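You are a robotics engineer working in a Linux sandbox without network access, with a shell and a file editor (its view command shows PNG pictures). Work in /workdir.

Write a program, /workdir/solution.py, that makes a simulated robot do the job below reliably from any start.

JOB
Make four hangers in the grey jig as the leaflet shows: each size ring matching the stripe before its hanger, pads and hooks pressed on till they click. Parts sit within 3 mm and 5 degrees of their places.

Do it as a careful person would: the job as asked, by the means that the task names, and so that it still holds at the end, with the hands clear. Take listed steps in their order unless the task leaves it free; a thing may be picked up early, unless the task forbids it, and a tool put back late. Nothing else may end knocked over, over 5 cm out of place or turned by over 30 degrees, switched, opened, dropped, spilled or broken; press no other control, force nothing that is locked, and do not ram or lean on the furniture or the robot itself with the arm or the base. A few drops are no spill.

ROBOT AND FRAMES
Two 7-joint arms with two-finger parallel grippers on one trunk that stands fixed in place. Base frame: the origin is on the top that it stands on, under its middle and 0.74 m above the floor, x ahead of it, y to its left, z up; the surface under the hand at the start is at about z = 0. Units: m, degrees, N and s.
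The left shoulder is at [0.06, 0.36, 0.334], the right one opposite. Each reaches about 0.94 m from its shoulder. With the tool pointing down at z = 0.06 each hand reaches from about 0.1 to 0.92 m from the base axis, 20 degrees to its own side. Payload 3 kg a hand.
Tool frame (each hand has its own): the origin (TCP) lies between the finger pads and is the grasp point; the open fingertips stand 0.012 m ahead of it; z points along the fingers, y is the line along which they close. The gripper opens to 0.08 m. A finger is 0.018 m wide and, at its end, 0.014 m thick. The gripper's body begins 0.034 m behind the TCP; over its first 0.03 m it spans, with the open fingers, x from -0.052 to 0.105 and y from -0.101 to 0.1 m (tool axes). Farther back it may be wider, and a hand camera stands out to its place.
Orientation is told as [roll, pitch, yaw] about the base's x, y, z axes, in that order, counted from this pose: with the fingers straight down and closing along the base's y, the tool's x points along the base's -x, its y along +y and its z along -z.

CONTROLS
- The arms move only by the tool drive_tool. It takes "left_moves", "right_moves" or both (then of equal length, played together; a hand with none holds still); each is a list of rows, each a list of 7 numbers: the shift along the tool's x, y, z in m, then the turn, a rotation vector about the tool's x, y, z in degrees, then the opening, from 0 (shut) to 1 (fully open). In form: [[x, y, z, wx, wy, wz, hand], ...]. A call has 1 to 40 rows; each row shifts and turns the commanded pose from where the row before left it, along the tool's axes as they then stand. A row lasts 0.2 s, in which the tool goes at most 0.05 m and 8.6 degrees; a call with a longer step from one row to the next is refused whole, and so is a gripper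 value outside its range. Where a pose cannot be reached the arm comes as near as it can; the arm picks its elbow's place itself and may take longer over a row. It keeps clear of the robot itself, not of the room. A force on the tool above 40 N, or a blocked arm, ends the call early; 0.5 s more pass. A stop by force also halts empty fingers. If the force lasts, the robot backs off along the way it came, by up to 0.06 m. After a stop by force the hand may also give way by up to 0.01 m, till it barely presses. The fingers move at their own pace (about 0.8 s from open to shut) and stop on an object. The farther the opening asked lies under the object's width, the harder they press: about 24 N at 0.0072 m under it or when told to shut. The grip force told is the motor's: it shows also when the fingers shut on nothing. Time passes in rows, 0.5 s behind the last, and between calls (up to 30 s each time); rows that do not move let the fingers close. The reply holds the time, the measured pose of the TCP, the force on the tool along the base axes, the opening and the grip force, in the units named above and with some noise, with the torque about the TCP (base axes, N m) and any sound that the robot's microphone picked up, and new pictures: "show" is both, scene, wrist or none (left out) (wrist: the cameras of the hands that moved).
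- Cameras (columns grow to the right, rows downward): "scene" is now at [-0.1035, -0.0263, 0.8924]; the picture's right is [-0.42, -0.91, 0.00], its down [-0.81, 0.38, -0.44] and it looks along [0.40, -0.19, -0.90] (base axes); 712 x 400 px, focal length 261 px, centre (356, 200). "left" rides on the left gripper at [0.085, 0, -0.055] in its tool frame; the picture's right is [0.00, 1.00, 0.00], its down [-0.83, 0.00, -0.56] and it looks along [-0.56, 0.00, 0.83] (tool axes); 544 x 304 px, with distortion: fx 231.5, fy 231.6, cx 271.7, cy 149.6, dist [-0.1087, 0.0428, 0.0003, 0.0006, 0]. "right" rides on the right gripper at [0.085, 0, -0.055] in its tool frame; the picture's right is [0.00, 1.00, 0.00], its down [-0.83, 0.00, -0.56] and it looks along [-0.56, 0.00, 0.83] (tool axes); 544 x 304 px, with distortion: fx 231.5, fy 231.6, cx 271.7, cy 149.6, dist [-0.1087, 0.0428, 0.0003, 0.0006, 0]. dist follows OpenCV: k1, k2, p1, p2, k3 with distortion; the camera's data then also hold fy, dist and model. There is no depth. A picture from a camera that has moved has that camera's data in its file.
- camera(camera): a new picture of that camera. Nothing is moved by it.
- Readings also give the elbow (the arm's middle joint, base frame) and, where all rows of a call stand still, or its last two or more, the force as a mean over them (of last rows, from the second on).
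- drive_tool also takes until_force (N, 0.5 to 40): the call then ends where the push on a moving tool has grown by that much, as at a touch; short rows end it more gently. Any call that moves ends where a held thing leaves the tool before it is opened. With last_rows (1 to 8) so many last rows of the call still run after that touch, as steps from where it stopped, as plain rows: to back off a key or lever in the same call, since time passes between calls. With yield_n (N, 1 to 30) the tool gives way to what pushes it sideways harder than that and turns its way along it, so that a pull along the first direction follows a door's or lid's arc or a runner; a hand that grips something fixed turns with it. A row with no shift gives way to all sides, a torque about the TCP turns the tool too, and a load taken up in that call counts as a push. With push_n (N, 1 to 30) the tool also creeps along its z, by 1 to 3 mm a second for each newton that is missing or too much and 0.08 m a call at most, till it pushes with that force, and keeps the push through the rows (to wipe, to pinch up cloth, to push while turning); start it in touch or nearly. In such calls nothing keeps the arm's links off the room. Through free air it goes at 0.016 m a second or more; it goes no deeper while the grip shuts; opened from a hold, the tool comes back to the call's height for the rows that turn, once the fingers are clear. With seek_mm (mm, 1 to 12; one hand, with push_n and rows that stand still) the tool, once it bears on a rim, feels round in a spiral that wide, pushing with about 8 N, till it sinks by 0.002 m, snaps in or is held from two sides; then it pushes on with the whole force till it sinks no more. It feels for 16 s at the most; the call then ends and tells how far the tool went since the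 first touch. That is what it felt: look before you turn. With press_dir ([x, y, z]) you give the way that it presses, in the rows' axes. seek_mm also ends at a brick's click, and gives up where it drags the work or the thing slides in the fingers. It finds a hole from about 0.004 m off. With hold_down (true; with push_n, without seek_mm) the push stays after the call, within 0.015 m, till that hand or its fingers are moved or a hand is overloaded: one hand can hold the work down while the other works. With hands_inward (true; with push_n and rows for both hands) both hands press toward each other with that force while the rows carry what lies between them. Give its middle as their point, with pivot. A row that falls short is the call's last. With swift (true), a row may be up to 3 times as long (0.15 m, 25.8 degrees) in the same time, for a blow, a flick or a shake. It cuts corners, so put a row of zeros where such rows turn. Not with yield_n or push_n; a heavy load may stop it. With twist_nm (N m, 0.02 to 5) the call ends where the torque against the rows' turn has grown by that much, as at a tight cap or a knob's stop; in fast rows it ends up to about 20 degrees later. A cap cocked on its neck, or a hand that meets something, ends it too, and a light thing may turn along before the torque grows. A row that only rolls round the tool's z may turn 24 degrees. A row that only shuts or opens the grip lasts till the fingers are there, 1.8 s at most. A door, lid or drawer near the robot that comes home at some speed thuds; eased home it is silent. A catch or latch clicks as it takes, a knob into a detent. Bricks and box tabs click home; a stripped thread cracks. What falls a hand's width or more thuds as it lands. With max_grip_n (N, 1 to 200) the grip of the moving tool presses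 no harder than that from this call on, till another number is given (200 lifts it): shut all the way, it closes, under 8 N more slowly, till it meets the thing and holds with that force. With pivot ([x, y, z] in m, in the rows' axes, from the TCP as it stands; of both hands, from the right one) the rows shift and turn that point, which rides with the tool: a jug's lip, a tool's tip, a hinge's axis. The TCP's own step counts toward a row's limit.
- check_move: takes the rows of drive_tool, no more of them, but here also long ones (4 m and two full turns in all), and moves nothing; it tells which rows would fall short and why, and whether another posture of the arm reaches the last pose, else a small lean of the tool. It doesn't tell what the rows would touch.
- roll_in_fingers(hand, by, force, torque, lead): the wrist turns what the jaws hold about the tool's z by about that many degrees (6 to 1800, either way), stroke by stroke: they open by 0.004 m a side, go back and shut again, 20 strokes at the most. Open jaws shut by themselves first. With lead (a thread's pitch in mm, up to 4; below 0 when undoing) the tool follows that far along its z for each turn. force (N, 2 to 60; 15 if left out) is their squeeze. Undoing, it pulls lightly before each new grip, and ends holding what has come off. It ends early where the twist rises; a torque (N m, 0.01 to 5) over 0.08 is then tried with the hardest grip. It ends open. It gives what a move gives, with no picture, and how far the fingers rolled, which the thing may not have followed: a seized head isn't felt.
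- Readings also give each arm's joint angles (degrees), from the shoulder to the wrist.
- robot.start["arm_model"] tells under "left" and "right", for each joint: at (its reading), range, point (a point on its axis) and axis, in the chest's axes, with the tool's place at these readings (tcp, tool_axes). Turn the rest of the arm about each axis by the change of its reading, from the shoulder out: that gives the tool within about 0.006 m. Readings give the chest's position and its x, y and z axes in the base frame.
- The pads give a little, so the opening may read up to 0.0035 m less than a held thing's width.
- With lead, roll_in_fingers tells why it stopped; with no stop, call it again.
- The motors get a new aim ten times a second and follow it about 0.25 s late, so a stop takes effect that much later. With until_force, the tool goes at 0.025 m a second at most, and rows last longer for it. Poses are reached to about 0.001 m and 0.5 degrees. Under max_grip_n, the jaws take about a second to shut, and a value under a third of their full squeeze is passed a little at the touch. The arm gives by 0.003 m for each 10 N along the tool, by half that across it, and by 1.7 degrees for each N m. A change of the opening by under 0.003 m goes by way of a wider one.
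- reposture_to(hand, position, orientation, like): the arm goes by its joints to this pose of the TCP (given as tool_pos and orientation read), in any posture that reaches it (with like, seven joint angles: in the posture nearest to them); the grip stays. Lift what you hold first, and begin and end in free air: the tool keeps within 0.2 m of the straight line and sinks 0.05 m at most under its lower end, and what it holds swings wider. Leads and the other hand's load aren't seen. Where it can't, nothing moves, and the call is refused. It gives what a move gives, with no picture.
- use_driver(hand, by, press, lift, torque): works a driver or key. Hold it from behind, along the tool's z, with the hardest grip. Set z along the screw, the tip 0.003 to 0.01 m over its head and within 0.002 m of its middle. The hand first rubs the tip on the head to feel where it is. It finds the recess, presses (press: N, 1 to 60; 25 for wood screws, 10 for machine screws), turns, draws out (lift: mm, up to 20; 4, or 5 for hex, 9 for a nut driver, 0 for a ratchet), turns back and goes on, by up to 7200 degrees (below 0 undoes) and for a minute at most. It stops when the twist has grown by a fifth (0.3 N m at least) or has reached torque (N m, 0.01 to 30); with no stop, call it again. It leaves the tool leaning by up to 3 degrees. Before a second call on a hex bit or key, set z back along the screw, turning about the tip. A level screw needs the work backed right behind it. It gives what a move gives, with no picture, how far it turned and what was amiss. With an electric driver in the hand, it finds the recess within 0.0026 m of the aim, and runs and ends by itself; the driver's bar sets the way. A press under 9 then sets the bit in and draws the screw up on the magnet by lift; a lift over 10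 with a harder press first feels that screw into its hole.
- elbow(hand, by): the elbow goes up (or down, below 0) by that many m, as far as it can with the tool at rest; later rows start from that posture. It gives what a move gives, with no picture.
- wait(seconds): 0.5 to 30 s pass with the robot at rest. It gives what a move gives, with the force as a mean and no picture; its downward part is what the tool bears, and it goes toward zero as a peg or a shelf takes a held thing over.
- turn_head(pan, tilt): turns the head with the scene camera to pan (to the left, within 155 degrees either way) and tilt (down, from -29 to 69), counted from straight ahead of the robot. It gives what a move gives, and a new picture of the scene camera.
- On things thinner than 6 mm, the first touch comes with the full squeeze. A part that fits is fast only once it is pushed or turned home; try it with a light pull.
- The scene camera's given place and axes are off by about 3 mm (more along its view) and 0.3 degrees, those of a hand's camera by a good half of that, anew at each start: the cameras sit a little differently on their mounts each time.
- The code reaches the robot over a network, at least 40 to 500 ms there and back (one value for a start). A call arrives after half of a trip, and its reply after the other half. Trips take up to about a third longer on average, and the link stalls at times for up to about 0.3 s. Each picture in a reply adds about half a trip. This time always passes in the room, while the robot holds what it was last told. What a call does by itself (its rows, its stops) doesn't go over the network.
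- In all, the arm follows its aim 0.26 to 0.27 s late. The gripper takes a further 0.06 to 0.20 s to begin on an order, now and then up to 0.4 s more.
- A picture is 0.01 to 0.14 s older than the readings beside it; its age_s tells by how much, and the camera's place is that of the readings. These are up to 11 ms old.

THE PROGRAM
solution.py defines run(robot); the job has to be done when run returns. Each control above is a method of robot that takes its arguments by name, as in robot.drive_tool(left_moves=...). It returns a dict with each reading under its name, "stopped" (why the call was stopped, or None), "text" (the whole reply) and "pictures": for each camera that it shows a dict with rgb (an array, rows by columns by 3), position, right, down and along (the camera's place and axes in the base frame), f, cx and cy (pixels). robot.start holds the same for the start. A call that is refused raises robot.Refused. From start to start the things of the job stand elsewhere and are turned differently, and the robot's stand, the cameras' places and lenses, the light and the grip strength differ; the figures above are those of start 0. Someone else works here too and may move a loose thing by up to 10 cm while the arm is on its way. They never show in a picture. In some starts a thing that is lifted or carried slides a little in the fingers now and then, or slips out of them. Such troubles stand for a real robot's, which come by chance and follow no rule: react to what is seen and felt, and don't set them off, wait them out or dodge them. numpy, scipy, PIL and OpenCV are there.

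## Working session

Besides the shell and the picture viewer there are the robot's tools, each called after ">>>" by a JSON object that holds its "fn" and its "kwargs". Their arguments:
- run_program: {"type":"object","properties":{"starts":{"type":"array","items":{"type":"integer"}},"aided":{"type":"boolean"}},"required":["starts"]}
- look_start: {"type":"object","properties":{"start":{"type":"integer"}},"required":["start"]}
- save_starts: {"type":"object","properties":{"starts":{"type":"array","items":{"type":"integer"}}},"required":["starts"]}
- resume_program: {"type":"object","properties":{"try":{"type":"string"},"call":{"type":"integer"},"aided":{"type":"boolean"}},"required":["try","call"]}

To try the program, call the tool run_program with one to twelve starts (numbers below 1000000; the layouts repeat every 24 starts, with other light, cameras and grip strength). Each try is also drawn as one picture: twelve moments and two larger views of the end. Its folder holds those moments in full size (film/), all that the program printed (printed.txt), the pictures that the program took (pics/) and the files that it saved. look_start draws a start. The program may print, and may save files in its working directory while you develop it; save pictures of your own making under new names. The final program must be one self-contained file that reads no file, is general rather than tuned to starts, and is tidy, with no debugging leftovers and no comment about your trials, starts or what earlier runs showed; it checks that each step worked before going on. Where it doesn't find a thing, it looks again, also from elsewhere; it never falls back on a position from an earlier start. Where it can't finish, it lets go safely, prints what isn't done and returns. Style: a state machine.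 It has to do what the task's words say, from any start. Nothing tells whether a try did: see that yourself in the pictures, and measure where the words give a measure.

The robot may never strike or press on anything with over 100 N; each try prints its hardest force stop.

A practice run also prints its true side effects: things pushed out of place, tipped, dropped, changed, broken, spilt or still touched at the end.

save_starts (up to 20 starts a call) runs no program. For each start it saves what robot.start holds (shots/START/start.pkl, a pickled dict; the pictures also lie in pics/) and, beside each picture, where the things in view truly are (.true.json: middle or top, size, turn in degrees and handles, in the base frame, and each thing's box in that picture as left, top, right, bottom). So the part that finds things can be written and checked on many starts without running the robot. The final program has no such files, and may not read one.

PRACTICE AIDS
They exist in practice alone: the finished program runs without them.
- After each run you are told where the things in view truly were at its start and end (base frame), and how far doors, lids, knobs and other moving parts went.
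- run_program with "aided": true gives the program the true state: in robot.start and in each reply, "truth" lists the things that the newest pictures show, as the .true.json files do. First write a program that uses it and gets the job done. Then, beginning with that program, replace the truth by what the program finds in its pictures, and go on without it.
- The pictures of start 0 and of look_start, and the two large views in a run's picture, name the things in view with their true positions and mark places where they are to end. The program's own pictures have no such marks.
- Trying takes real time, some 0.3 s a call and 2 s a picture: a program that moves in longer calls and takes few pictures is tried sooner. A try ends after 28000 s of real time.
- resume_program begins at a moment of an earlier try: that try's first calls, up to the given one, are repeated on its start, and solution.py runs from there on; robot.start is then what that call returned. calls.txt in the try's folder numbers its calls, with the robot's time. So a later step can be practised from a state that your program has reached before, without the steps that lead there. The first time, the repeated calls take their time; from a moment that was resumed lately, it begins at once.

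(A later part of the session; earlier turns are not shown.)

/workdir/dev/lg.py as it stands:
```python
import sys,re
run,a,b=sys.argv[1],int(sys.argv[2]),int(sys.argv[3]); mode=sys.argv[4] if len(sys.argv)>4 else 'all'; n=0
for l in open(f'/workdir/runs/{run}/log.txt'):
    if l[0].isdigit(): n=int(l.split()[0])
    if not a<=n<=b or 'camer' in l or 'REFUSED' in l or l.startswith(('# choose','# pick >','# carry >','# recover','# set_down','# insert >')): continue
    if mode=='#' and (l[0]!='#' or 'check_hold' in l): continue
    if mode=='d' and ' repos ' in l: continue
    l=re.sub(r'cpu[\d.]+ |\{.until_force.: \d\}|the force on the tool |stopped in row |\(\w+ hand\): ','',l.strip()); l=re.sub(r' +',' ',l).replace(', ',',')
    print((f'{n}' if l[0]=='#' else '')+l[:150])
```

>>> {"fn": "run_program", "kwargs": {"starts": [120,125,129,138,122,123,131,136], "aided": true}}

```text
start 120: the program ran to its end; ended at 2473 s after 1266 calls; force stops 0; side effects: none; picture: runs/044_start120/film.png
truly, at the start (base frame, m): white hanger body middle [0.302, 0.145, 0.051], turned -90.0 degrees; yellow size ring middle [0.199, 0.141, 0.006], turned -90.0 degrees; white hanger body middle [0.346, 0.145, 0.051], turned -90.0 degrees; red size ring middle [0.167, 0.002, 0.006], turned 124.0 degrees; white hanger body middle [0.39, 0.145, 0.051], turned -90.0 degrees; green size ring middle [0.211, 0.271, 0.01], turned 31.0 degrees; white hanger body middle [0.434, 0.145, 0.051], turned -90.0 degrees; blue size ring middle [0.25, 0.04, 0.014], turned 93.0 degrees; grey shoulder pad middle [0.178, -0.25, 0.009], turned -15.0 degrees; black swivel hook middle [0.312, -0.342, 0.043], turned 19.0 degrees; grey shoulder pad middle [0.284, -0.695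, 0.009], turned 0.0 degrees; grey shoulder pad middle [0.164, -0.144, 0.009], turned -17.0 degrees; black swivel hook middle [0.39, -0.68, 0.035], turned -46.0 degrees; grey shoulder pad middle [0.356, -0.498, 0.017], turned 60.0 degrees; grey shoulder pad middle [0.182, -0.312, 0.009], turned 52.0 degrees; grey shoulder pad middle [0.312, -0.413, 0.017], turned -44.0 degrees
truly, at the end (base frame, m): white hanger body middle [0.251, -0.16, 0.055], turned -90.0 degrees; white hanger body middle [0.307, -0.16, 0.055], turned -90.0 degrees; red size ring middle [0.306, -0.16, 0.08], turned 96.0 degrees; white hanger body middle [0.363, -0.159, 0.055], turned -90.0 degrees; green size ring middle [0.364, -0.16, 0.08], turned 131.0 degrees; white hanger body middle [0.419, -0.16, 0.055], turned -90.0 degrees; blue size ring middle [0.419, -0.16, 0.08], turned 104.0 degrees; grey shoulder pad middle [0.307, -0.26, 0.039], turned 90.0 degrees; grey shoulder pad middle [0.419, -0.06, 0.039], turned 90.0 degrees; black swivel hook middle [0.419, -0.16, 0.121], turned -90.0 degrees; grey shoulder pad middle [0.363, -0.059, 0.039], turned -90.0 degrees; grey shoulder pad middle [0.307, -0.06, 0.039], turned -90.0 degrees; black swivel hook middle [0.363, -0.159, 0.121], turned -90.0 degrees; grey shoulder pad middle [0.363, -0.259, 0.039], turned 90.0 degrees; grey shoulder pad middle [0.251, -0.26, 0.039], turned 90.0 degrees; black swivel hook middle [0.307, -0.16, 0.121], turned -90.0 degrees
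[58] [58] carry: body slid in fingers [76] sweep pad [120] sweep pad [323] stage pad t0 [348] stage pad t0 DROP pad [423] [423] carry: pad slipped out of fingers [458] stage pad t180 [509] stage pad t90 [559] stage pad t0 DROP ring [702] [702] carry: ring slipped out of fingers [740] stage ring t0 [835] carry: stopped (right hand): held thing left tool; commanded [848] inspect: no ring is to be seen where it was DROP hook [983] [983] carry: hook slipped out of fingers [993] inspect: no hook is to be seen where it was [1045] stage hook t88 [1055] [1055] carry: hook slipped out of fingers [1065] inspect: no hook is to be seen where it was [1071] stage hook t96 [1096] stage hook t0 [1121] inspect: no hook is to be seen where it was [1194] stage hook t96 All four hangers are made.
calls 1266 real 2614 cpu 343

start 125: the program ran to its end; ended at 2068 s after 987 calls; force stops 0; side effects: none; picture: runs/044_start125/film.png
truly, at the start (base frame, m): white hanger body middle [0.302, 0.345, 0.051], turned -90.0 degrees; yellow size ring middle [0.487, 0.355, 0.01], turned -90.0 degrees; white hanger body middle [0.346, 0.345, 0.051], turned -90.0 degrees; white hanger body middle [0.39, 0.345, 0.051], turned -90.0 degrees; green size ring middle [0.181, -0.028, 0.006], turned -37.0 degrees; white hanger body middle [0.434, 0.345, 0.051], turned -90.0 degrees; blue size ring middle [0.243, 0.243, 0.014], turned 93.0 degrees; grey shoulder pad middle [0.359, -0.193, 0.017], turned 66.0 degrees; grey shoulder pad middle [0.281, -0.475, 0.009], turned 37.0 degrees; black swivel hook middle [0.083, -0.04, 0.035], turned 130.0 degrees; grey shoulder pad middle [0.25, -0.338, 0.017], turned -3.0 degrees; grey shoulder pad middle [0.15, -0.164, 0.009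], turned 52.0 degrees; black swivel hook middle [0.467, -0.233, 0.035], turned -28.0 degrees; grey shoulder pad middle [0.35, -0.323, 0.017], turned -10.0 degrees; black swivel hook middle [0.425, -0.476, 0.035], turned -53.0 degrees; grey shoulder pad middle [0.338, -0.384, 0.017], turned -110.0 degrees
truly, at the end (base frame, m): white hanger body middle [0.251, 0.04, 0.055], turned 90.0 degrees; yellow size ring middle [0.251, 0.039, 0.08], turned 114.0 degrees; white hanger body middle [0.307, 0.04, 0.055], turned -90.0 degrees; red size ring middle [0.308, 0.04, 0.08], turned -164.0 degrees; white hanger body middle [0.363, 0.04, 0.055], turned -90.0 degrees; green size ring middle [0.363, 0.039, 0.08], turned 6.0 degrees; white hanger body middle [0.419, 0.04, 0.055], turned -90.0 degrees; blue size ring middle [0.419, 0.04, 0.08], turned 115.0 degrees; grey shoulder pad middle [0.363, 0.14, 0.039], turned 90.0 degrees; grey shoulder pad middle [0.251, -0.06, 0.039], turned -90.0 degrees; black swivel hook middle [0.307, 0.04, 0.121], turned -90.0 degrees; grey shoulder pad middle [0.307, -0.06, 0.039], turned -90.0 degrees; grey shoulder pad middle [0.419, 0.14, 0.039], turned 90.0 degrees; black swivel hook middle [0.251, 0.04, 0.121], turned -90.0 degrees; grey shoulder pad middle [0.363, -0.06, 0.039], turned 90.0 degrees; grey shoulder pad middle [0.419, -0.06, 0.039], turned -90.0 degrees
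[68] sweep ring [142] stage pad t0 [153] carry: stopped (right hand): held thing left tool; commanded [165] inspect: no pad is to be seen where it was [171] sweep hook DROP pad [259] [259] carry: pad slipped out of fingers [298] stage pad t90 [346] stage pad t23 [357] lift: stopped in row 3 (left hand): held thing left tool; co [369] inspect: no pad is to be seen where it was [375] stage pad t180 [404] stage pad t90 [540] carry: stopped (right hand): held thing left tool; commanded [550] inspect: no pad is to be seen where it was DROP ring [683] [683] carry: ring slipped out of fingers [693] inspect: no ring is to be seen where it was [781] stage hook t96 carry: stopped (left hand): held thing left tool; commanded  [837] inspect: no hook is to be seen where it was DROP hook [855] [855] carry: hook slipped out of fingers All four hangers are made.
calls 987 real 2175 cpu 271

start 129: the program ran to its end; ended at 3086 s after 1373 calls; force stops 0; side effects: none; picture: runs/044_start129/film.png
truly, at the start (base frame, m): white hanger body middle [0.302, 0.345, 0.051], turned -90.0 degrees; yellow size ring middle [0.132, 0.129, 0.006], turned 105.0 degrees; white hanger body middle [0.346, 0.345, 0.051], turned -90.0 degrees; red size ring middle [0.213, 0.307, 0.011], turned -159.0 degrees; white hanger body middle [0.39, 0.345, 0.051], turned -90.0 degrees; green size ring middle [0.214, 0.231, 0.011], turned -114.0 degrees; white hanger body middle [0.434, 0.345, 0.051], turned -90.0 degrees; grey shoulder pad middle [0.156, 0.033, 0.009], turned -173.0 degrees; grey shoulder pad middle [0.252, -0.488, 0.009], turned 102.0 degrees; black swivel hook middle [0.454, -0.282, 0.035], turned 57.0 degrees; grey shoulder pad middle [0.47, -0.22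, 0.009], turned -144.0 degrees; grey shoulder pad middle [0.259, -0.315, 0.017], turned 180.0 degrees; black swivel hook middle [0.461, -0.443, 0.035], turned 29.0 degrees; grey shoulder pad middle [0.415, -0.138, 0.017], turned -35.0 degrees; grey shoulder pad middle [0.345, -0.481, 0.009], turned 31.0 degrees; black swivel hook middle [0.175, -0.161, 0.035], turned -25.0 degrees
truly, at the end (base frame, m): white hanger body middle [0.25, 0.039, 0.055], turned -90.0 degrees; yellow size ring middle [0.132, 0.129, 0.006], turned 105.0 degrees; white hanger body middle [0.305, 0.039, 0.055], turned -90.0 degrees; red size ring middle [0.212, 0.308, 0.01], turned -156.0 degrees; white hanger body middle [0.362, 0.04, 0.055], turned -90.0 degrees; green size ring middle [0.214, 0.232, 0.011], turned -110.0 degrees; white hanger body middle [0.418, 0.04, 0.055], turned -90.0 degrees; blue size ring middle [0.227, 0.495, 0.006], turned 69.0 degrees; grey shoulder pad middle [0.251, -0.061, 0.039], turned 91.0 degrees; grey shoulder pad middle [0.306, -0.061, 0.039], turned 90.0 degrees; black swivel hook middle [0.454, -0.282, 0.035], turned 57.0 degrees; grey shoulder pad middle [0.362, 0.14, 0.039], turned -90.0 degrees; grey shoulder pad middle [0.362, 0.1, 0.053], turned -89.0 degrees; black swivel hook middle [0.461, -0.443, 0.035], turned 29.0 degrees; grey shoulder pad middle [0.305, 0.139, 0.039], turned -90.0 degrees; grey shoulder pad middle [0.417, 0.14, 0.039], turned 90.0 degrees
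[147] stage pad t0 DROP pad [272] [272] carry: pad slipped out of fingers [303] inspect: no pad is to be seen where it was [372] stage pad t0 [465] insert: pad of hanger 2 did not go home [467] stage pad t12 [508] stage pad t0 [605] insert: pad of hanger 2 did not go home [607] stage pad t15 [656] insert: pad of hanger 2 did not go home [658] stage pad t1 [738] insert: pad of hanger 2 did not go home [740] stage pad t6 [830] insert: right hand fell short [832] stage pad t3 [878] insert: pad of hanger 2 did not go home [880] stage pad t6 [930] insert: pad of hanger 2 did not go home [932] stage pad t3 [976] insert: pad of hanger 2 did not go home [978] stage pad t1 [1024] insert: pad of hanger 2 did not go home [1026] stage pad t5 [1069] insert: pad of hanger 2 did not go home [1071] stage pad t2 [1123] insert: pad of hanger 2 did not go home [1125] stage pad t1 [1176] insert: pad of hanger 2 did not go home [1178] stage pad t7 Not done: pad4, ring1, ring2, ring3, ring4, hook1, hook2, hook3, hook4
calls 1373 real 3230 cpu 514

start 138: the program ran to its end; ended at 2228 s after 1029 calls; force stops 0; side effects: none; picture: runs/044_start138/film.png
truly, at the start (base frame, m): white hanger body middle [0.302, 0.445, 0.051], turned -90.0 degrees; yellow size ring middle [0.246, 0.308, 0.014], turned 128.0 degrees; white hanger body middle [0.346, 0.445, 0.051], turned -90.0 degrees; white hanger body middle [0.39, 0.445, 0.051], turned -90.0 degrees; green size ring middle [0.184, 0.236, 0.006], turned 135.0 degrees; white hanger body middle [0.434, 0.445, 0.051], turned -90.0 degrees; grey shoulder pad middle [0.281, -0.038, 0.017], turned 59.0 degrees; grey shoulder pad middle [0.474, -0.238, 0.009], turned -129.0 degrees; black swivel hook middle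 [0.413, -0.075, 0.043], turned 171.0 degrees; grey shoulder pad middle [0.191, -0.175, 0.009], turned 135.0 degrees; grey shoulder pad middle [0.381, -0.176, 0.017], turned -162.0 degrees; black swivel hook middle [0.423, -0.368, 0.035], turned -1.0 degrees; grey shoulder pad middle [0.478, -0.137, 0.009], turned -109.0 degrees; grey shoulder pad middle [0.278, -0.199, 0.017], turned -150.0 degrees; black swivel hook middle [0.176, -0.062, 0.035], turned 159.0 degrees; grey shoulder pad middle [0.351, -0.061, 0.017], turned -2.0 degrees
truly, at the end (base frame, m): white hanger body middle [0.251, 0.14, 0.055], turned -90.0 degrees; yellow size ring middle [0.25, 0.141, 0.08], turned 104.0 degrees; white hanger body middle [0.307, 0.14, 0.055], turned -90.0 degrees; red size ring middle [0.306, 0.139, 0.08], turned 157.0 degrees; white hanger body middle [0.363, 0.14, 0.055], turned -90.0 degrees; green size ring middle [0.363, 0.139, 0.08], turned 140.0 degrees; white hanger body middle [0.419, 0.14, 0.055], turned -90.0 degrees; blue size ring middle [0.419, 0.139, 0.08], turned 98.0 degrees; grey shoulder pad middle [0.251, 0.24, 0.039], turned 90.0 degrees; grey shoulder pad middle [0.251, 0.04, 0.039], turned -90.0 degrees; black swivel hook middle [0.307, 0.14, 0.121], turned -90.0 degrees; grey shoulder pad middle [0.419, 0.04, 0.039], turned 90.0 degrees; grey shoulder pad middle [0.363, 0.24, 0.039], turned -90.0 degrees; black swivel hook middle [0.363, 0.14, 0.121], turned -90.0 degrees; grey shoulder pad middle [0.307, 0.24, 0.039], turned 90.0 degrees; grey shoulder pad middle [0.307, 0.04, 0.039], turned -90.0 degrees
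[272] stage pad t0 DROP pad [334] [334] carry: pad slipped out of fingers [372] stage pad t88 [420] stage pad t0 [427] pick: pad is not where it was [437] stage pad t0 [611] pick: left arm cannot reach down [620] pick: left arm cannot reach down [644] pick: left arm has no free path DROP ring [670] [670] carry: ring slipped out of fingers [680] inspect: no ring is to be seen where it was [711] stage ring t0 DROP hook [829] [829] carry: hook slipped out of fingers [842] inspect: no hook is to be seen where it was [851] stage hook t84 [876] stage hook t96 [953] stage hook t0 All four hangers are made.
calls 1029 real 2208 cpu 262

start 122: the program ran to its end; ended at 2874 s after 1363 calls; force stops 0; side effects: none; picture: runs/044_start122/film.png
truly, at the start (base frame, m): white hanger body middle [0.302, 0.145, 0.051], turned -90.0 degrees; yellow size ring middle [0.292, 0.305, 0.006], turned 55.0 degrees; white hanger body middle [0.346, 0.145, 0.051], turned -90.0 degrees; white hanger body middle [0.39, 0.145, 0.051], turned -90.0 degrees; green size ring middle [0.163, 0.054, 0.006], turned 26.0 degrees; white hanger body middle [0.434, 0.145, 0.051], turned -90.0 degrees; blue size ring middle [0.241, 0.227, 0.014], turned -81.0 degrees; black swivel hook middle [0.381, -0.331, 0.043], turned -147.0 degrees; grey shoulder pad middle [0.137, -0.198, 0.009], turned -41.0 degrees; grey shoulder pad middle [0.37, -0.43, 0.017], turned 130.0 degrees; grey shoulder pad middle [0.47, -0.568, 0.009], turned 94.0 degrees; grey shoulder pad middle [0.444, -0.416, 0.016], turned 50.0 degrees; black swivel hook middle [0.274, -0.672, 0.035], turned 31.0 degrees; grey shoulder pad middle [0.382, -0.66, 0.009], turned -169.0 degrees; grey shoulder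 pad middle [0.282, -0.489, 0.017], turned -118.0 degrees; black swivel hook middle [0.276, -0.375, 0.043], turned -72.0 degrees
truly, at the end (base frame, m): white hanger body middle [0.25, -0.16, 0.055], turned -90.0 degrees; yellow size ring middle [0.292, 0.305, 0.006], turned 55.0 degrees; white hanger body middle [0.307, -0.16, 0.055], turned -90.0 degrees; red size ring middle [0.481, 0.183, 0.006], turned -140.0 degrees; white hanger body middle [0.362, -0.16, 0.055], turned -90.0 degrees; green size ring middle [0.163, 0.054, 0.006], turned 26.0 degrees; white hanger body middle [0.418, -0.16, 0.055], turned -90.0 degrees; blue size ring middle [0.24, 0.227, 0.014], turned -81.0 degrees; grey shoulder pad middle [0.307, -0.06, 0.039], turned 90.0 degrees; grey shoulder pad middle [0.261, 0.111, 0.017], turned -90.0 degrees; black swivel hook middle [0.381, -0.331, 0.043], turned -147.0 degrees; grey shoulder pad middle [0.418, -0.06, 0.039], turned -90.0 degrees; grey shoulder pad middle [0.418, -0.26, 0.039], turned 90.0 degrees; black swivel hook middle [0.144, -0.485, 0.006], turned 25.0 degrees; grey shoulder pad middle [0.25, -0.26, 0.039], turned 90.0 degrees; grey shoulder pad middle [0.306, -0.26, 0.039], turned 90.0 degrees
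[125] stage hook t0 [149] sweep hook [219] stage pad t5 [225] pick: pad is not where it was [232] stage pad t0 [363] pick: pad is not where it was [372] inspect: no pad is to be seen where it was [425] stage pad t0 [430] pick: pad is not where it was [435] stage pad t0 [458] stage pad t17 [537] inspect: no pad is to be seen where it was [585] inspect: no pad is to be seen where it was DROP pad [653] [653] carry: pad slipped out of fingers [695] stage pad t90 [708] [708] carry: pad slipped out of fingers [750] stage pad t90 [824] stage pad t90 [883] insert: pad of hanger 4 did not go home [885] stage pad t6 [943] insert: pad of hanger 4 did not go home [945] stage pad t7 [1003] insert: pad of hanger 4 did not go home [1005] stage pad t2 [1005] carry: right arm has no free path [1006] stage pad t2 [1006] carry: right arm has no free path [1007] stage pad t2 [1007] carry: right arm has no free path [1008] stage pad t2 [1032] stage pad t0 [1058] stage pad t0 [1116] insert: pad of hanger 4 did not go home [1118] stage pad t4 [1174] insert: pad of hanger 4 did not go home [1176] stage pad t2 [1200] stage pad t0 [1226] stage pad t0 Not done: pad4, ring1, ring2, ring3, ring4, hook1, hook2, hook3, hook4
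calls 1363 real 3070 cpu 624

start 123: the program ran to its end; ended at 2449 s after 1121 calls; force stops 0; side effects: none; picture: runs/044_start123/film.png
truly, at the start (base frame, m): white hanger body middle [0.302, 0.145, 0.051], turned -90.0 degrees; yellow size ring middle [0.468, 0.157, 0.014], turned -86.0 degrees; white hanger body middle [0.346, 0.145, 0.051], turned -90.0 degrees; red size ring middle [0.194, 0.067, 0.006], turned -67.0 degrees; white hanger body middle [0.39, 0.145, 0.051], turned -90.0 degrees; green size ring middle [0.182, -0.123, 0.006], turned 152.0 degrees; white hanger body middle [0.434, 0.145, 0.051], turned -90.0 degrees; blue size ring middle [0.144, 0.146, 0.006], turned -22.0 degrees; grey shoulder pad middle [0.303, -0.534, 0.017], turned -179.0 degrees; grey shoulder pad middle [0.143, -0.21, 0.009], turned 139.0 degrees; black swivel hook middle [0.277, -0.645, 0.006], turned 160.0 degrees; grey shoulder pad middle [0.332, -0.374, 0.017], turned 63.0 degrees; black swivel hook middle [0.484, -0.575, 0.035], turned 89.0 degrees; grey shoulder pad middle [0.447, -0.439, 0.015], turned 130.0 degrees; black swivel hook middle [0.33, -0.487, 0.043], turned 92.0 degrees; black swivel hook middle [0.434, -0.569, 0.043], turned 44.0 degrees
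truly, at the end (base frame, m): white hanger body middle [0.252, -0.161, 0.055], turned -90.0 degrees; white hanger body middle [0.307, -0.16, 0.055], turned -90.0 degrees; red size ring middle [0.307, -0.161, 0.08], turned -69.0 degrees; white hanger body middle [0.363, -0.16, 0.055], turned -90.0 degrees; green size ring middle [0.363, -0.16, 0.08], turned 163.0 degrees; white hanger body middle [0.419, -0.161, 0.055], turned -90.0 degrees; blue size ring middle [0.419, -0.161, 0.08], turned 48.0 degrees; grey shoulder pad middle [0.419, -0.061, 0.039], turned 89.0 degrees; grey shoulder pad middle [0.419, -0.261, 0.039], turned 90.0 degrees; black swivel hook middle [0.307, -0.16, 0.121], turned -90.0 degrees; grey shoulder pad middle [0.307, -0.06, 0.039], turned 90.0 degrees; grey shoulder pad middle [0.363, -0.26, 0.039], turned 90.0 degrees; black swivel hook middle [0.252, -0.161, 0.121], turned -90.0 degrees; grey shoulder pad middle [0.252, -0.261, 0.039], turned 90.0 degrees; grey shoulder pad middle [0.252, -0.061, 0.039], turned 90.0 degrees; black swivel hook middle [0.419, -0.161, 0.121], turned -90.0 degrees
[144] stage pad t0 [281] pick: right arm cannot reach down DROP pad [304] [304] carry: pad slipped out of fingers [344] stage pad t90 [381] [381] carry: body slid in fingers [418] stage pad t90 [533] stage pad t17 [665] pick: left arm has no free path DROP ring [693] [693] carry: ring slipped out of fingers [706] inspect: no ring is to be seen where it was [712] stage ring t91 [791] stage hook t96 [844] inspect: no hook is to be seen where it was [850] stage hook t96 [872] stage hook t96 DROP hook [911] [911] carry: hook slipped out of fingers [948] stage hook t46 [1052] stage hook t0 All four hangers are made.
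calls 1121 real 2514 cpu 294

start 131: the program ran to its end; ended at 2708 s after 1241 calls; force stops 0; side effects: none; picture: runs/044_start131/film.png
truly, at the start (base frame, m): white hanger body middle [0.302, 0.345, 0.051], turned -90.0 degrees; yellow size ring middle [0.164, 0.244, 0.006], turned -98.0 degrees; white hanger body middle [0.346, 0.345, 0.051], turned -90.0 degrees; white hanger body middle [0.39, 0.345, 0.051], turned -90.0 degrees; green size ring middle [0.122, 0.032, 0.006], turned -54.0 degrees; white hanger body middle [0.434, 0.345, 0.051], turned -90.0 degrees; blue size ring middle [0.139, 0.201, 0.006], turned 110.0 degrees; grey shoulder pad middle [0.332, -0.418, 0.012], turned 34.0 degrees; grey shoulder pad middle [0.159, -0.208, 0.009], turned -43.0 degrees; black swivel hook middle [0.403, -0.214, 0.043], turned -14.0 degrees; grey shoulder pad middle [0.472, -0.333, 0.009], turned -140.0 degrees; grey shoulder pad middle [0.3, -0.207, 0.017], turned 127.0 degrees; black swivel hook middle [0.165, -0.128, 0.035], turned 94.0 degrees; grey shoulder pad middle [0.395, -0.489, 0.009], turned -167.0 degrees; grey shoulder pad middle [0.252, -0.453, 0.009], turned -149.0 degrees; black swivel hook middle [0.389, -0.145, 0.043], turned -155.0 degrees
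truly, at the end (base frame, m): white hanger body middle [0.251, 0.04, 0.055], turned -90.0 degrees; yellow size ring middle [0.251, 0.039, 0.08], turned -108.0 degrees; white hanger body middle [0.306, 0.041, 0.055], turned -90.0 degrees; red size ring middle [0.307, 0.041, 0.08], turned -77.0 degrees; white hanger body middle [0.363, 0.041, 0.055], turned -90.0 degrees; green size ring middle [0.363, 0.041, 0.08], turned -49.0 degrees; white hanger body middle [0.419, 0.04, 0.055], turned -90.0 degrees; blue size ring middle [0.42, 0.04, 0.08], turned 98.0 degrees; grey shoulder pad middle [0.306, 0.141, 0.039], turned 90.0 degrees; grey shoulder pad middle [0.363, 0.141, 0.039], turned -91.0 degrees; black swivel hook middle [0.363, 0.041, 0.121], turned -90.0 degrees; grey shoulder pad middle [0.251, 0.14, 0.039], turned -90.0 degrees; grey shoulder pad middle [0.419, 0.14, 0.039], turned 90.0 degrees; black swivel hook middle [0.419, 0.04, 0.121], turned -90.0 degrees; grey shoulder pad middle [0.419, -0.06, 0.039], turned -91.0 degrees; grey shoulder pad middle [0.251, -0.06, 0.039], turned 90.0 degrees
[70] sweep ring [198] stage hook t0 [230] stage pad t0 DROP pad [349] [349] carry: pad slipped out of fingers [387] stage pad t90 [461] stage hook t0 [492] stage pad t90 [520] stage pad t180 [598] stage pad t0 DROP ring [754] [754] carry: ring slipped out of fingers [768] inspect: no ring is to be seen where it was [800] stage ring t90 DROP hook [917] [917] carry: hook slipped out of fingers [929] inspect: no hook is to be seen where it was [1039] stage hook t96 [1115] stage hook t96 [1139] stage hook t96 All four hangers are made.
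calls 1241 real 2717 cpu 427

start 136: the program ran to its end; ended at 1094 s after 574 calls; force stops 0; side effects: none; picture: runs/044_start136/film.png
truly, at the start (base frame, m): white hanger body middle [0.302, 0.245, 0.051], turned -90.0 degrees; yellow size ring middle [0.482, 0.276, 0.006], turned 49.0 degrees; white hanger body middle [0.346, 0.245, 0.051], turned -90.0 degrees; red size ring middle [0.059, 0.187, 0.006], turned 0.0 degrees; white hanger body middle [0.39, 0.245, 0.051], turned -90.0 degrees; green size ring middle [0.195, 0.352, 0.006], turned -152.0 degrees; white hanger body middle [0.434, 0.245, 0.051], turned -90.0 degrees; blue size ring middle [0.17, -0.033, 0.006], turned -40.0 degrees; grey shoulder pad middle [0.4, -0.28, 0.017], turned 22.0 degrees; grey shoulder pad middle [0.165, -0.237, 0.009], turned -121.0 degrees; grey shoulder pad middle [0.364, -0.366, 0.017], turned 81.0 degrees; black swivel hook middle [0.19, -0.339, 0.035], turned 72.0 degrees; grey shoulder pad middle [0.164, -0.111, 0.009], turned -101.0 degrees; grey shoulder pad middle [0.389, -0.589, 0.009], turned 132.0 degrees; black swivel hook middle [0.428, -0.4, 0.043], turned -157.0 degrees; grey shoulder pad middle [0.298, -0.421, 0.017], turned 49.0 degrees
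truly, at the end (base frame, m): white hanger body middle [0.251, -0.06, 0.055], turned -90.0 degrees; yellow size ring middle [0.482, 0.276, 0.006], turned 49.0 degrees; white hanger body middle [0.307, -0.06, 0.055], turned -90.0 degrees; red size ring middle [0.059, 0.187, 0.006], turned 0.0 degrees; white hanger body middle [0.363, -0.059, 0.055], turned -90.0 degrees; green size ring middle [0.203, 0.334, 0.006], turned -137.0 degrees; white hanger body middle [0.419, -0.06, 0.055], turned -90.0 degrees; blue size ring middle [0.17, -0.033, 0.006], turned -40.0 degrees; grey shoulder pad middle [0.308, -0.16, 0.039], turned -90.0 degrees; grey shoulder pad middle [0.419, 0.04, 0.039], turned -91.0 degrees; black swivel hook middle [0.178, -0.441, 0.006], turned 96.0 degrees; grey shoulder pad middle [0.251, 0.04, 0.039], turned -90.0 degrees; grey shoulder pad middle [0.363, -0.159, 0.039], turned 90.0 degrees; black swivel hook middle [0.19, -0.28, 0.035], turned 75.0 degrees; grey shoulder pad middle [0.419, -0.16, 0.039], turned -90.0 degrees; grey shoulder pad middle [0.324, 0.013, 0.021], turned 88.0 degrees
[70] sweep hook [88] sweep ring DROP pad [252] [252] carry: pad slipped out of fingers [254] inspect: right arm has no free path [254] inspect: right arm has no free path [254] inspect: right arm has no free path [254] inspect: right arm has no free path [254] inspect: right arm has no free path [254] inspect: right arm has no free path [254] inspect: right arm has no free path [262] stage pad t90 [325] pick: left arm cannot reach down [360] stage pad t0 Not done: pad4, ring1, ring2, ring3, ring4, hook1, hook2, hook3, hook4
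calls 574 real 1381 cpu 283
```

```bash
cd /workdir && cat src_041/[a-z]_*.py > solution.py; cd dev; for a in "044_start129 272 380" "044_start129 440 470" "044_start129 1200 1245" "044_start122 653 890" "044_start136 245 275" "044_start136 425 575"; do echo == $a; python lg.py $a '#' | grep -v "lift >" | cut -c1-190; done
```

```text
== 044_start129 272 380
272# DROP pad [0.028 0.0592 0.1111]
272# TROUBLE carry the pad slipped out of the fingers pad[0.363 0.099 0.105] yaw-90 tilt0 c0.65 TRUE d[ 55.9 41.4 -65.7] yaw90 tilt0
278# inspect > plan pad[0.363 0.099 0.021] yaw-90 tilt0 c0.65 TRUE d[-0.2 0.4 32.5] yaw-91 tilt26
278# plan > plan_lift_out pad[0.363 0.099 0.021] yaw-90 tilt0 c0.65
278# plan_lift_out > pick greenbody[0.363 0.04 0.055] yaw-90 tilt0 c0.60 left w12 open28 roughFalse lean[0,0] -> body of hanger 2 [0.389 0.345 0.008]
295# release > choose greenbody[0.39 0.346 0.051] yaw-90 tilt0 c0.60 TRUE d[ -26.5 -305.7 4. ] yaw-90 tilt0
303# TROUBLE inspect no pad is to be seen where it was pad[0.363 0.099 0.021] yaw-90 tilt0 c0.65 TRUE d[55.8 41.4 18.5] yaw90 tilt0
341# search > choose pad[0.363 0.099 0.021] yaw-90 tilt0 c0.65 missing [('pad','')]
346# inspect > plan greenbody[0.389 0.344 0.051] yaw-90 tilt0 c0.54 TRUE d[0.2 0.7 0. ] yaw-90 tilt0
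346# plan > pick greenbody[0.389 0.344 0.051] yaw-90 tilt0 c0.54 right w12 open28 roughFalse lean[0,0] -> body of hanger 2 [0.363 0.04 0.012]
368# release > check_sweeps greenbody[0.363 0.04 0.055] yaw-90 tilt0 c0.54 TRUE d[ 0.2 0.1 -0. ] yaw-90 tilt0
368# check_sweeps > choose greenbody[0.363 0.04 0.055] yaw-90 tilt0 c0.54
372# inspect > plan pad[ 0.414 -0.139 0.016] yaw-35 tilt0 c0.57 TRUE d[0.5 0.7 0.5] yaw-35 tilt0
372# plan > pick pad[ 0.414 -0.139 0.016] yaw-35 tilt0 c0.57 right w40 open56 roughFalse lean[12,12] -> STAGE [ 0.34 -0.21 0.008]
== 044_start129 440 470
465# TROUBLE insert the pad of hanger 2 did not go home pad[0.363 0.146 0.053] yaw-90 tilt2 c0.65 TRUE d[-0.2 -0.2 1.4] yaw-90 tilt6
467# replan > carry pad[0.362 0.14 0.094] yaw-90 tilt12 c0.65 left w21 open37 roughFalse lean[0,13] -> STAGE [ 0.34 -0.21 0.01]
== 044_start129 1200 1245
1234# check_jig > [<<run_path>.View object at 0x7ffac99a8cd0>,<<run_path>.View object at 0x7ffac987cb90>,<<run_path>.View object at 0x7ffac987d3b0>] pad[0
1234# release > choose pad[0.361 0.139 0.039] yaw-90 tilt0 c0.61 TRUE d[1.1 0.6 0.5] yaw-90 tilt0
1238# inspect > plan pad[0.337 0.288 0.016] yaw45 tilt0 c0.67 TRUE d[ 0.2 -0.3 0.5] yaw-135 tilt0
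1238# plan > pick pad[0.337 0.288 0.016] yaw45 tilt0 c0.67 left w21 open37 roughFalse lean[24,24] -> pad of hanger 3 [0.305 0.139 0.03 ]
== 044_start122 653 890
653# DROP pad [-0.07 -0.08 0.1109]
653# TROUBLE carry the pad slipped out of the fingers pad[ 0.263 -0.24 0.104] yaw90 tilt0 c0.37 TRUE d[ 43.7 -19.6 -65.2] yaw90 tilt0
665# inspect > plan pad[ 0.277 -0.232 0.022] yaw-91 tilt90 c0.37 TRUE d[0.8 0. 0.7] yaw89 tilt90
665# plan > plan_lift_out pad[ 0.277 -0.232 0.022] yaw-91 tilt90 c0.37
665# plan_lift_out > pick yellowbody[ 0.251 -0.16 0.055] yaw90 tilt0 c0.57 right w12 open28 roughFalse lean[24,24] -> body of hanger 4 [0.301 0.145 0.008
686# release > choose yellowbody[0.302 0.145 0.051] yaw-90 tilt0 c0.57 TRUE d[ 5.5 -304.5 4. ] yaw-90 tilt0
695# inspect > plan pad[ 0.277 -0.232 0.022] yaw-91 tilt90 c0.45 TRUE d[0.8 0.3 0.7] yaw89 tilt90
695# plan > pick pad[ 0.277 -0.232 0.022] yaw-91 tilt90 c0.45 right w42 open58 roughTrue lean[12,36] -> STAGE [ 0.324 -0.483 0.019]
708# TROUBLE carry the pad slipped out of the fingers pad[ 0.266 -0.23 0.076] yaw-91 tilt90 c0.45 TRUE d[ 11.7 -1.9 -52.9] yaw89 tilt90
721# inspect > plan pad[ 0.288 -0.227 0.024] yaw-105 tilt78 c0.38 TRUE d[-1.1 -0.1 -1. ] yaw76 tilt90
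721# plan > plan_lift_out pad[ 0.288 -0.227 0.024] yaw-105 tilt78 c0.38
721# plan_lift_out > pick redbody[ 0.307 -0.16 0.055] yaw-90 tilt0 c0.61 left w12 open28 roughFalse lean[0,0] -> body of hanger 3 [0.345 0.145 0.008]
740# release > choose redbody[0.346 0.145 0.051] yaw-90 tilt0 c0.61 TRUE d[-45.4 -0.7 4. ] yaw-90 tilt2
750# inspect > plan pad[ 0.286 -0.226 0.022] yaw-103 tilt90 c0.36 TRUE d[ 0.7 -0.7 0.7] yaw76 tilt90
750# plan > pick pad[ 0.286 -0.226 0.022] yaw-103 tilt90 c0.36 right w43 open59 roughTrue lean[12,25] -> STAGE [ 0.326 -0.487 0.02 ]
768# release > choose pad[ 0.319 -0.491 0.018] yaw115 tilt90 c0.36 TRUE d[100. 230.6 20.7] yaw91 tilt0
774# inspect > plan redbody[0.344 0.144 0.051] yaw-90 tilt0 c0.66 TRUE d[0.7 1.1 0. ] yaw-90 tilt0
774# plan > pick redbody[0.344 0.144 0.051] yaw-90 tilt0 c0.66 left w12 open21 roughFalse lean[24,24] -> body of hanger 3 [ 0.307 -0.16 0.012]
793# release > check_sweeps redbody[ 0.307 -0.16 0.055] yaw-90 tilt0 c0.66 TRUE d[ 0.3 -0.1 -0. ] yaw-90 tilt0
793# check_sweeps > choose redbody[ 0.307 -0.16 0.055] yaw-90 tilt0 c0.66
797# inspect > plan yellowbody[0.3 0.144 0.055] yaw-90 tilt2 c0.56 TRUE d[0.5 0.5 0.1] yaw-90 tilt2
797# plan > pick yellowbody[0.3 0.144 0.055] yaw-90 tilt2 c0.56 left w12 open28 roughFalse lean[0,2] -> body of hanger 4 [ 0.251 -0.16 0.012]
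816# release > check_sweeps yellowbody[ 0.251 -0.16 0.055] yaw-90 tilt0 c0.56 TRUE d[ 0.3 -0.1 -0. ] yaw-90 tilt0
816# check_sweeps > choose yellowbody[ 0.251 -0.16 0.055] yaw-90 tilt0 c0.56
824# inspect > plan pad[ 0.316 -0.496 0.018] yaw124 tilt90 c0.59 TRUE d[-0. -0.3 0.7] yaw-55 tilt90
824# plan > pick pad[ 0.316 -0.496 0.018] yaw124 tilt90 c0.59 right w40 open56 roughFalse lean[24,36] -> STAGE [0.303 0.113 0.013]
846# release > choose pad[0.3 0.11 0.016] yaw135 tilt0 c0.59 TRUE d[ 7. -170. 22.5] yaw90 tilt0
853# inspect > plan pad[0.303 0.113 0.016] yaw135 tilt0 c0.67 TRUE d[0.5 0.5 0.5] yaw-45 tilt0
853# plan > pick pad[0.303 0.113 0.016] yaw135 tilt0 c0.67 right w21 open37 roughFalse lean[12,12] -> pad of hanger 4 [ 0.251 -0.26 0.03 ]
883# TROUBLE insert the pad of hanger 4 did not go home pad[ 0.26 -0.265 0.08 ] yaw90 tilt0 c0.67 TRUE d[ 0. -0.3 -0.6] yaw-90 tilt2
885# replan > carry pad[ 0.249 -0.259 0.093] yaw90 tilt6 c0.67 right w21 open37 roughFalse lean[12,6] -> STAGE [0.26 0.11 0.008]
== 044_start136 245 275
252# DROP pad [0.0011 0.08 0.1094]
252# TROUBLE carry the pad slipped out of the fingers pad[0.336 0.02 0.102] yaw-90 tilt0 c0.56 TRUE d[ 83.4 19.9 -63.3] yaw-91 tilt0
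254# TROUBLE inspect the right arm has no free path pad[0.336 0.02 0.021] yaw-90 tilt0 c0.56 TRUE d[83.4 19.9 18.5] yaw-91 tilt0
254# TROUBLE inspect the right arm has no free path pad[0.336 0.02 0.021] yaw-90 tilt0 c0.56 TRUE d[83.4 19.9 18.5] yaw-91 tilt0
254# TROUBLE inspect the right arm has no free path pad[0.336 0.02 0.021] yaw-90 tilt0 c0.56 TRUE d[83.4 19.9 18.5] yaw-91 tilt0
254# TROUBLE inspect the right arm has no free path pad[0.336 0.02 0.021] yaw-90 tilt0 c0.56 TRUE d[83.4 19.9 18.5] yaw-91 tilt0
254# TROUBLE inspect the right arm has no free path pad[0.336 0.02 0.021] yaw-90 tilt0 c0.56 TRUE d[83.4 19.9 18.5] yaw-91 tilt0
254# TROUBLE inspect the right arm has no free path pad[0.336 0.02 0.021] yaw-90 tilt0 c0.56 TRUE d[83.4 19.9 18.5] yaw-91 tilt0
254# TROUBLE inspect the right arm has no free path pad[0.336 0.02 0.021] yaw-90 tilt0 c0.56 TRUE d[83.4 19.9 18.5] yaw-91 tilt0
262# inspect > plan pad[ 0.301 -0.532 0.01 ] yaw-15 tilt90 c0.53 TRUE d[-38.7 -62.9 -1.3] yaw72 tilt0
262# plan > pick pad[ 0.301 -0.532 0.01 ] yaw-15 tilt90 c0.53 right w40 open56 roughFalse lean[35,36] -> STAGE [ 0.263 -0.47 0.011]
== 044_start136 425 575
427# release > choose pad[ 0.307 -0.16 0.039] yaw90 tilt0 c0.64 TRUE d[-0.2 0. 36.5] yaw-90 tilt0
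433# inspect > plan pad[ 0.262 -0.595 0.008] yaw-108 tilt0 c0.63 TRUE d[ 0.1 -0. 0.5] yaw72 tilt0
433# plan > pick pad[ 0.262 -0.595 0.008] yaw-108 tilt0 c0.63 right w21 open37 roughFalse lean[12,12] -> pad of hanger 4 [0.251 0.04 0.03 ]
451# release > choose pad[0.251 0.04 0.039] yaw90 tilt0 c0.63 TRUE d[ 0.8 0.1 36.5] yaw-90 tilt0
492# search > choose pad[0.251 0.04 0.039] yaw90 tilt0 c0.63 missing [('pad','')]
534# search > choose pad[0.251 0.04 0.039] yaw90 tilt0 c0.63 missing []
573# search > choose pad[0.251 0.04 0.039] yaw90 tilt0 c0.63 missing []
574# finish > None pad[0.251 0.04 0.039] yaw90 tilt0 c0.63
```

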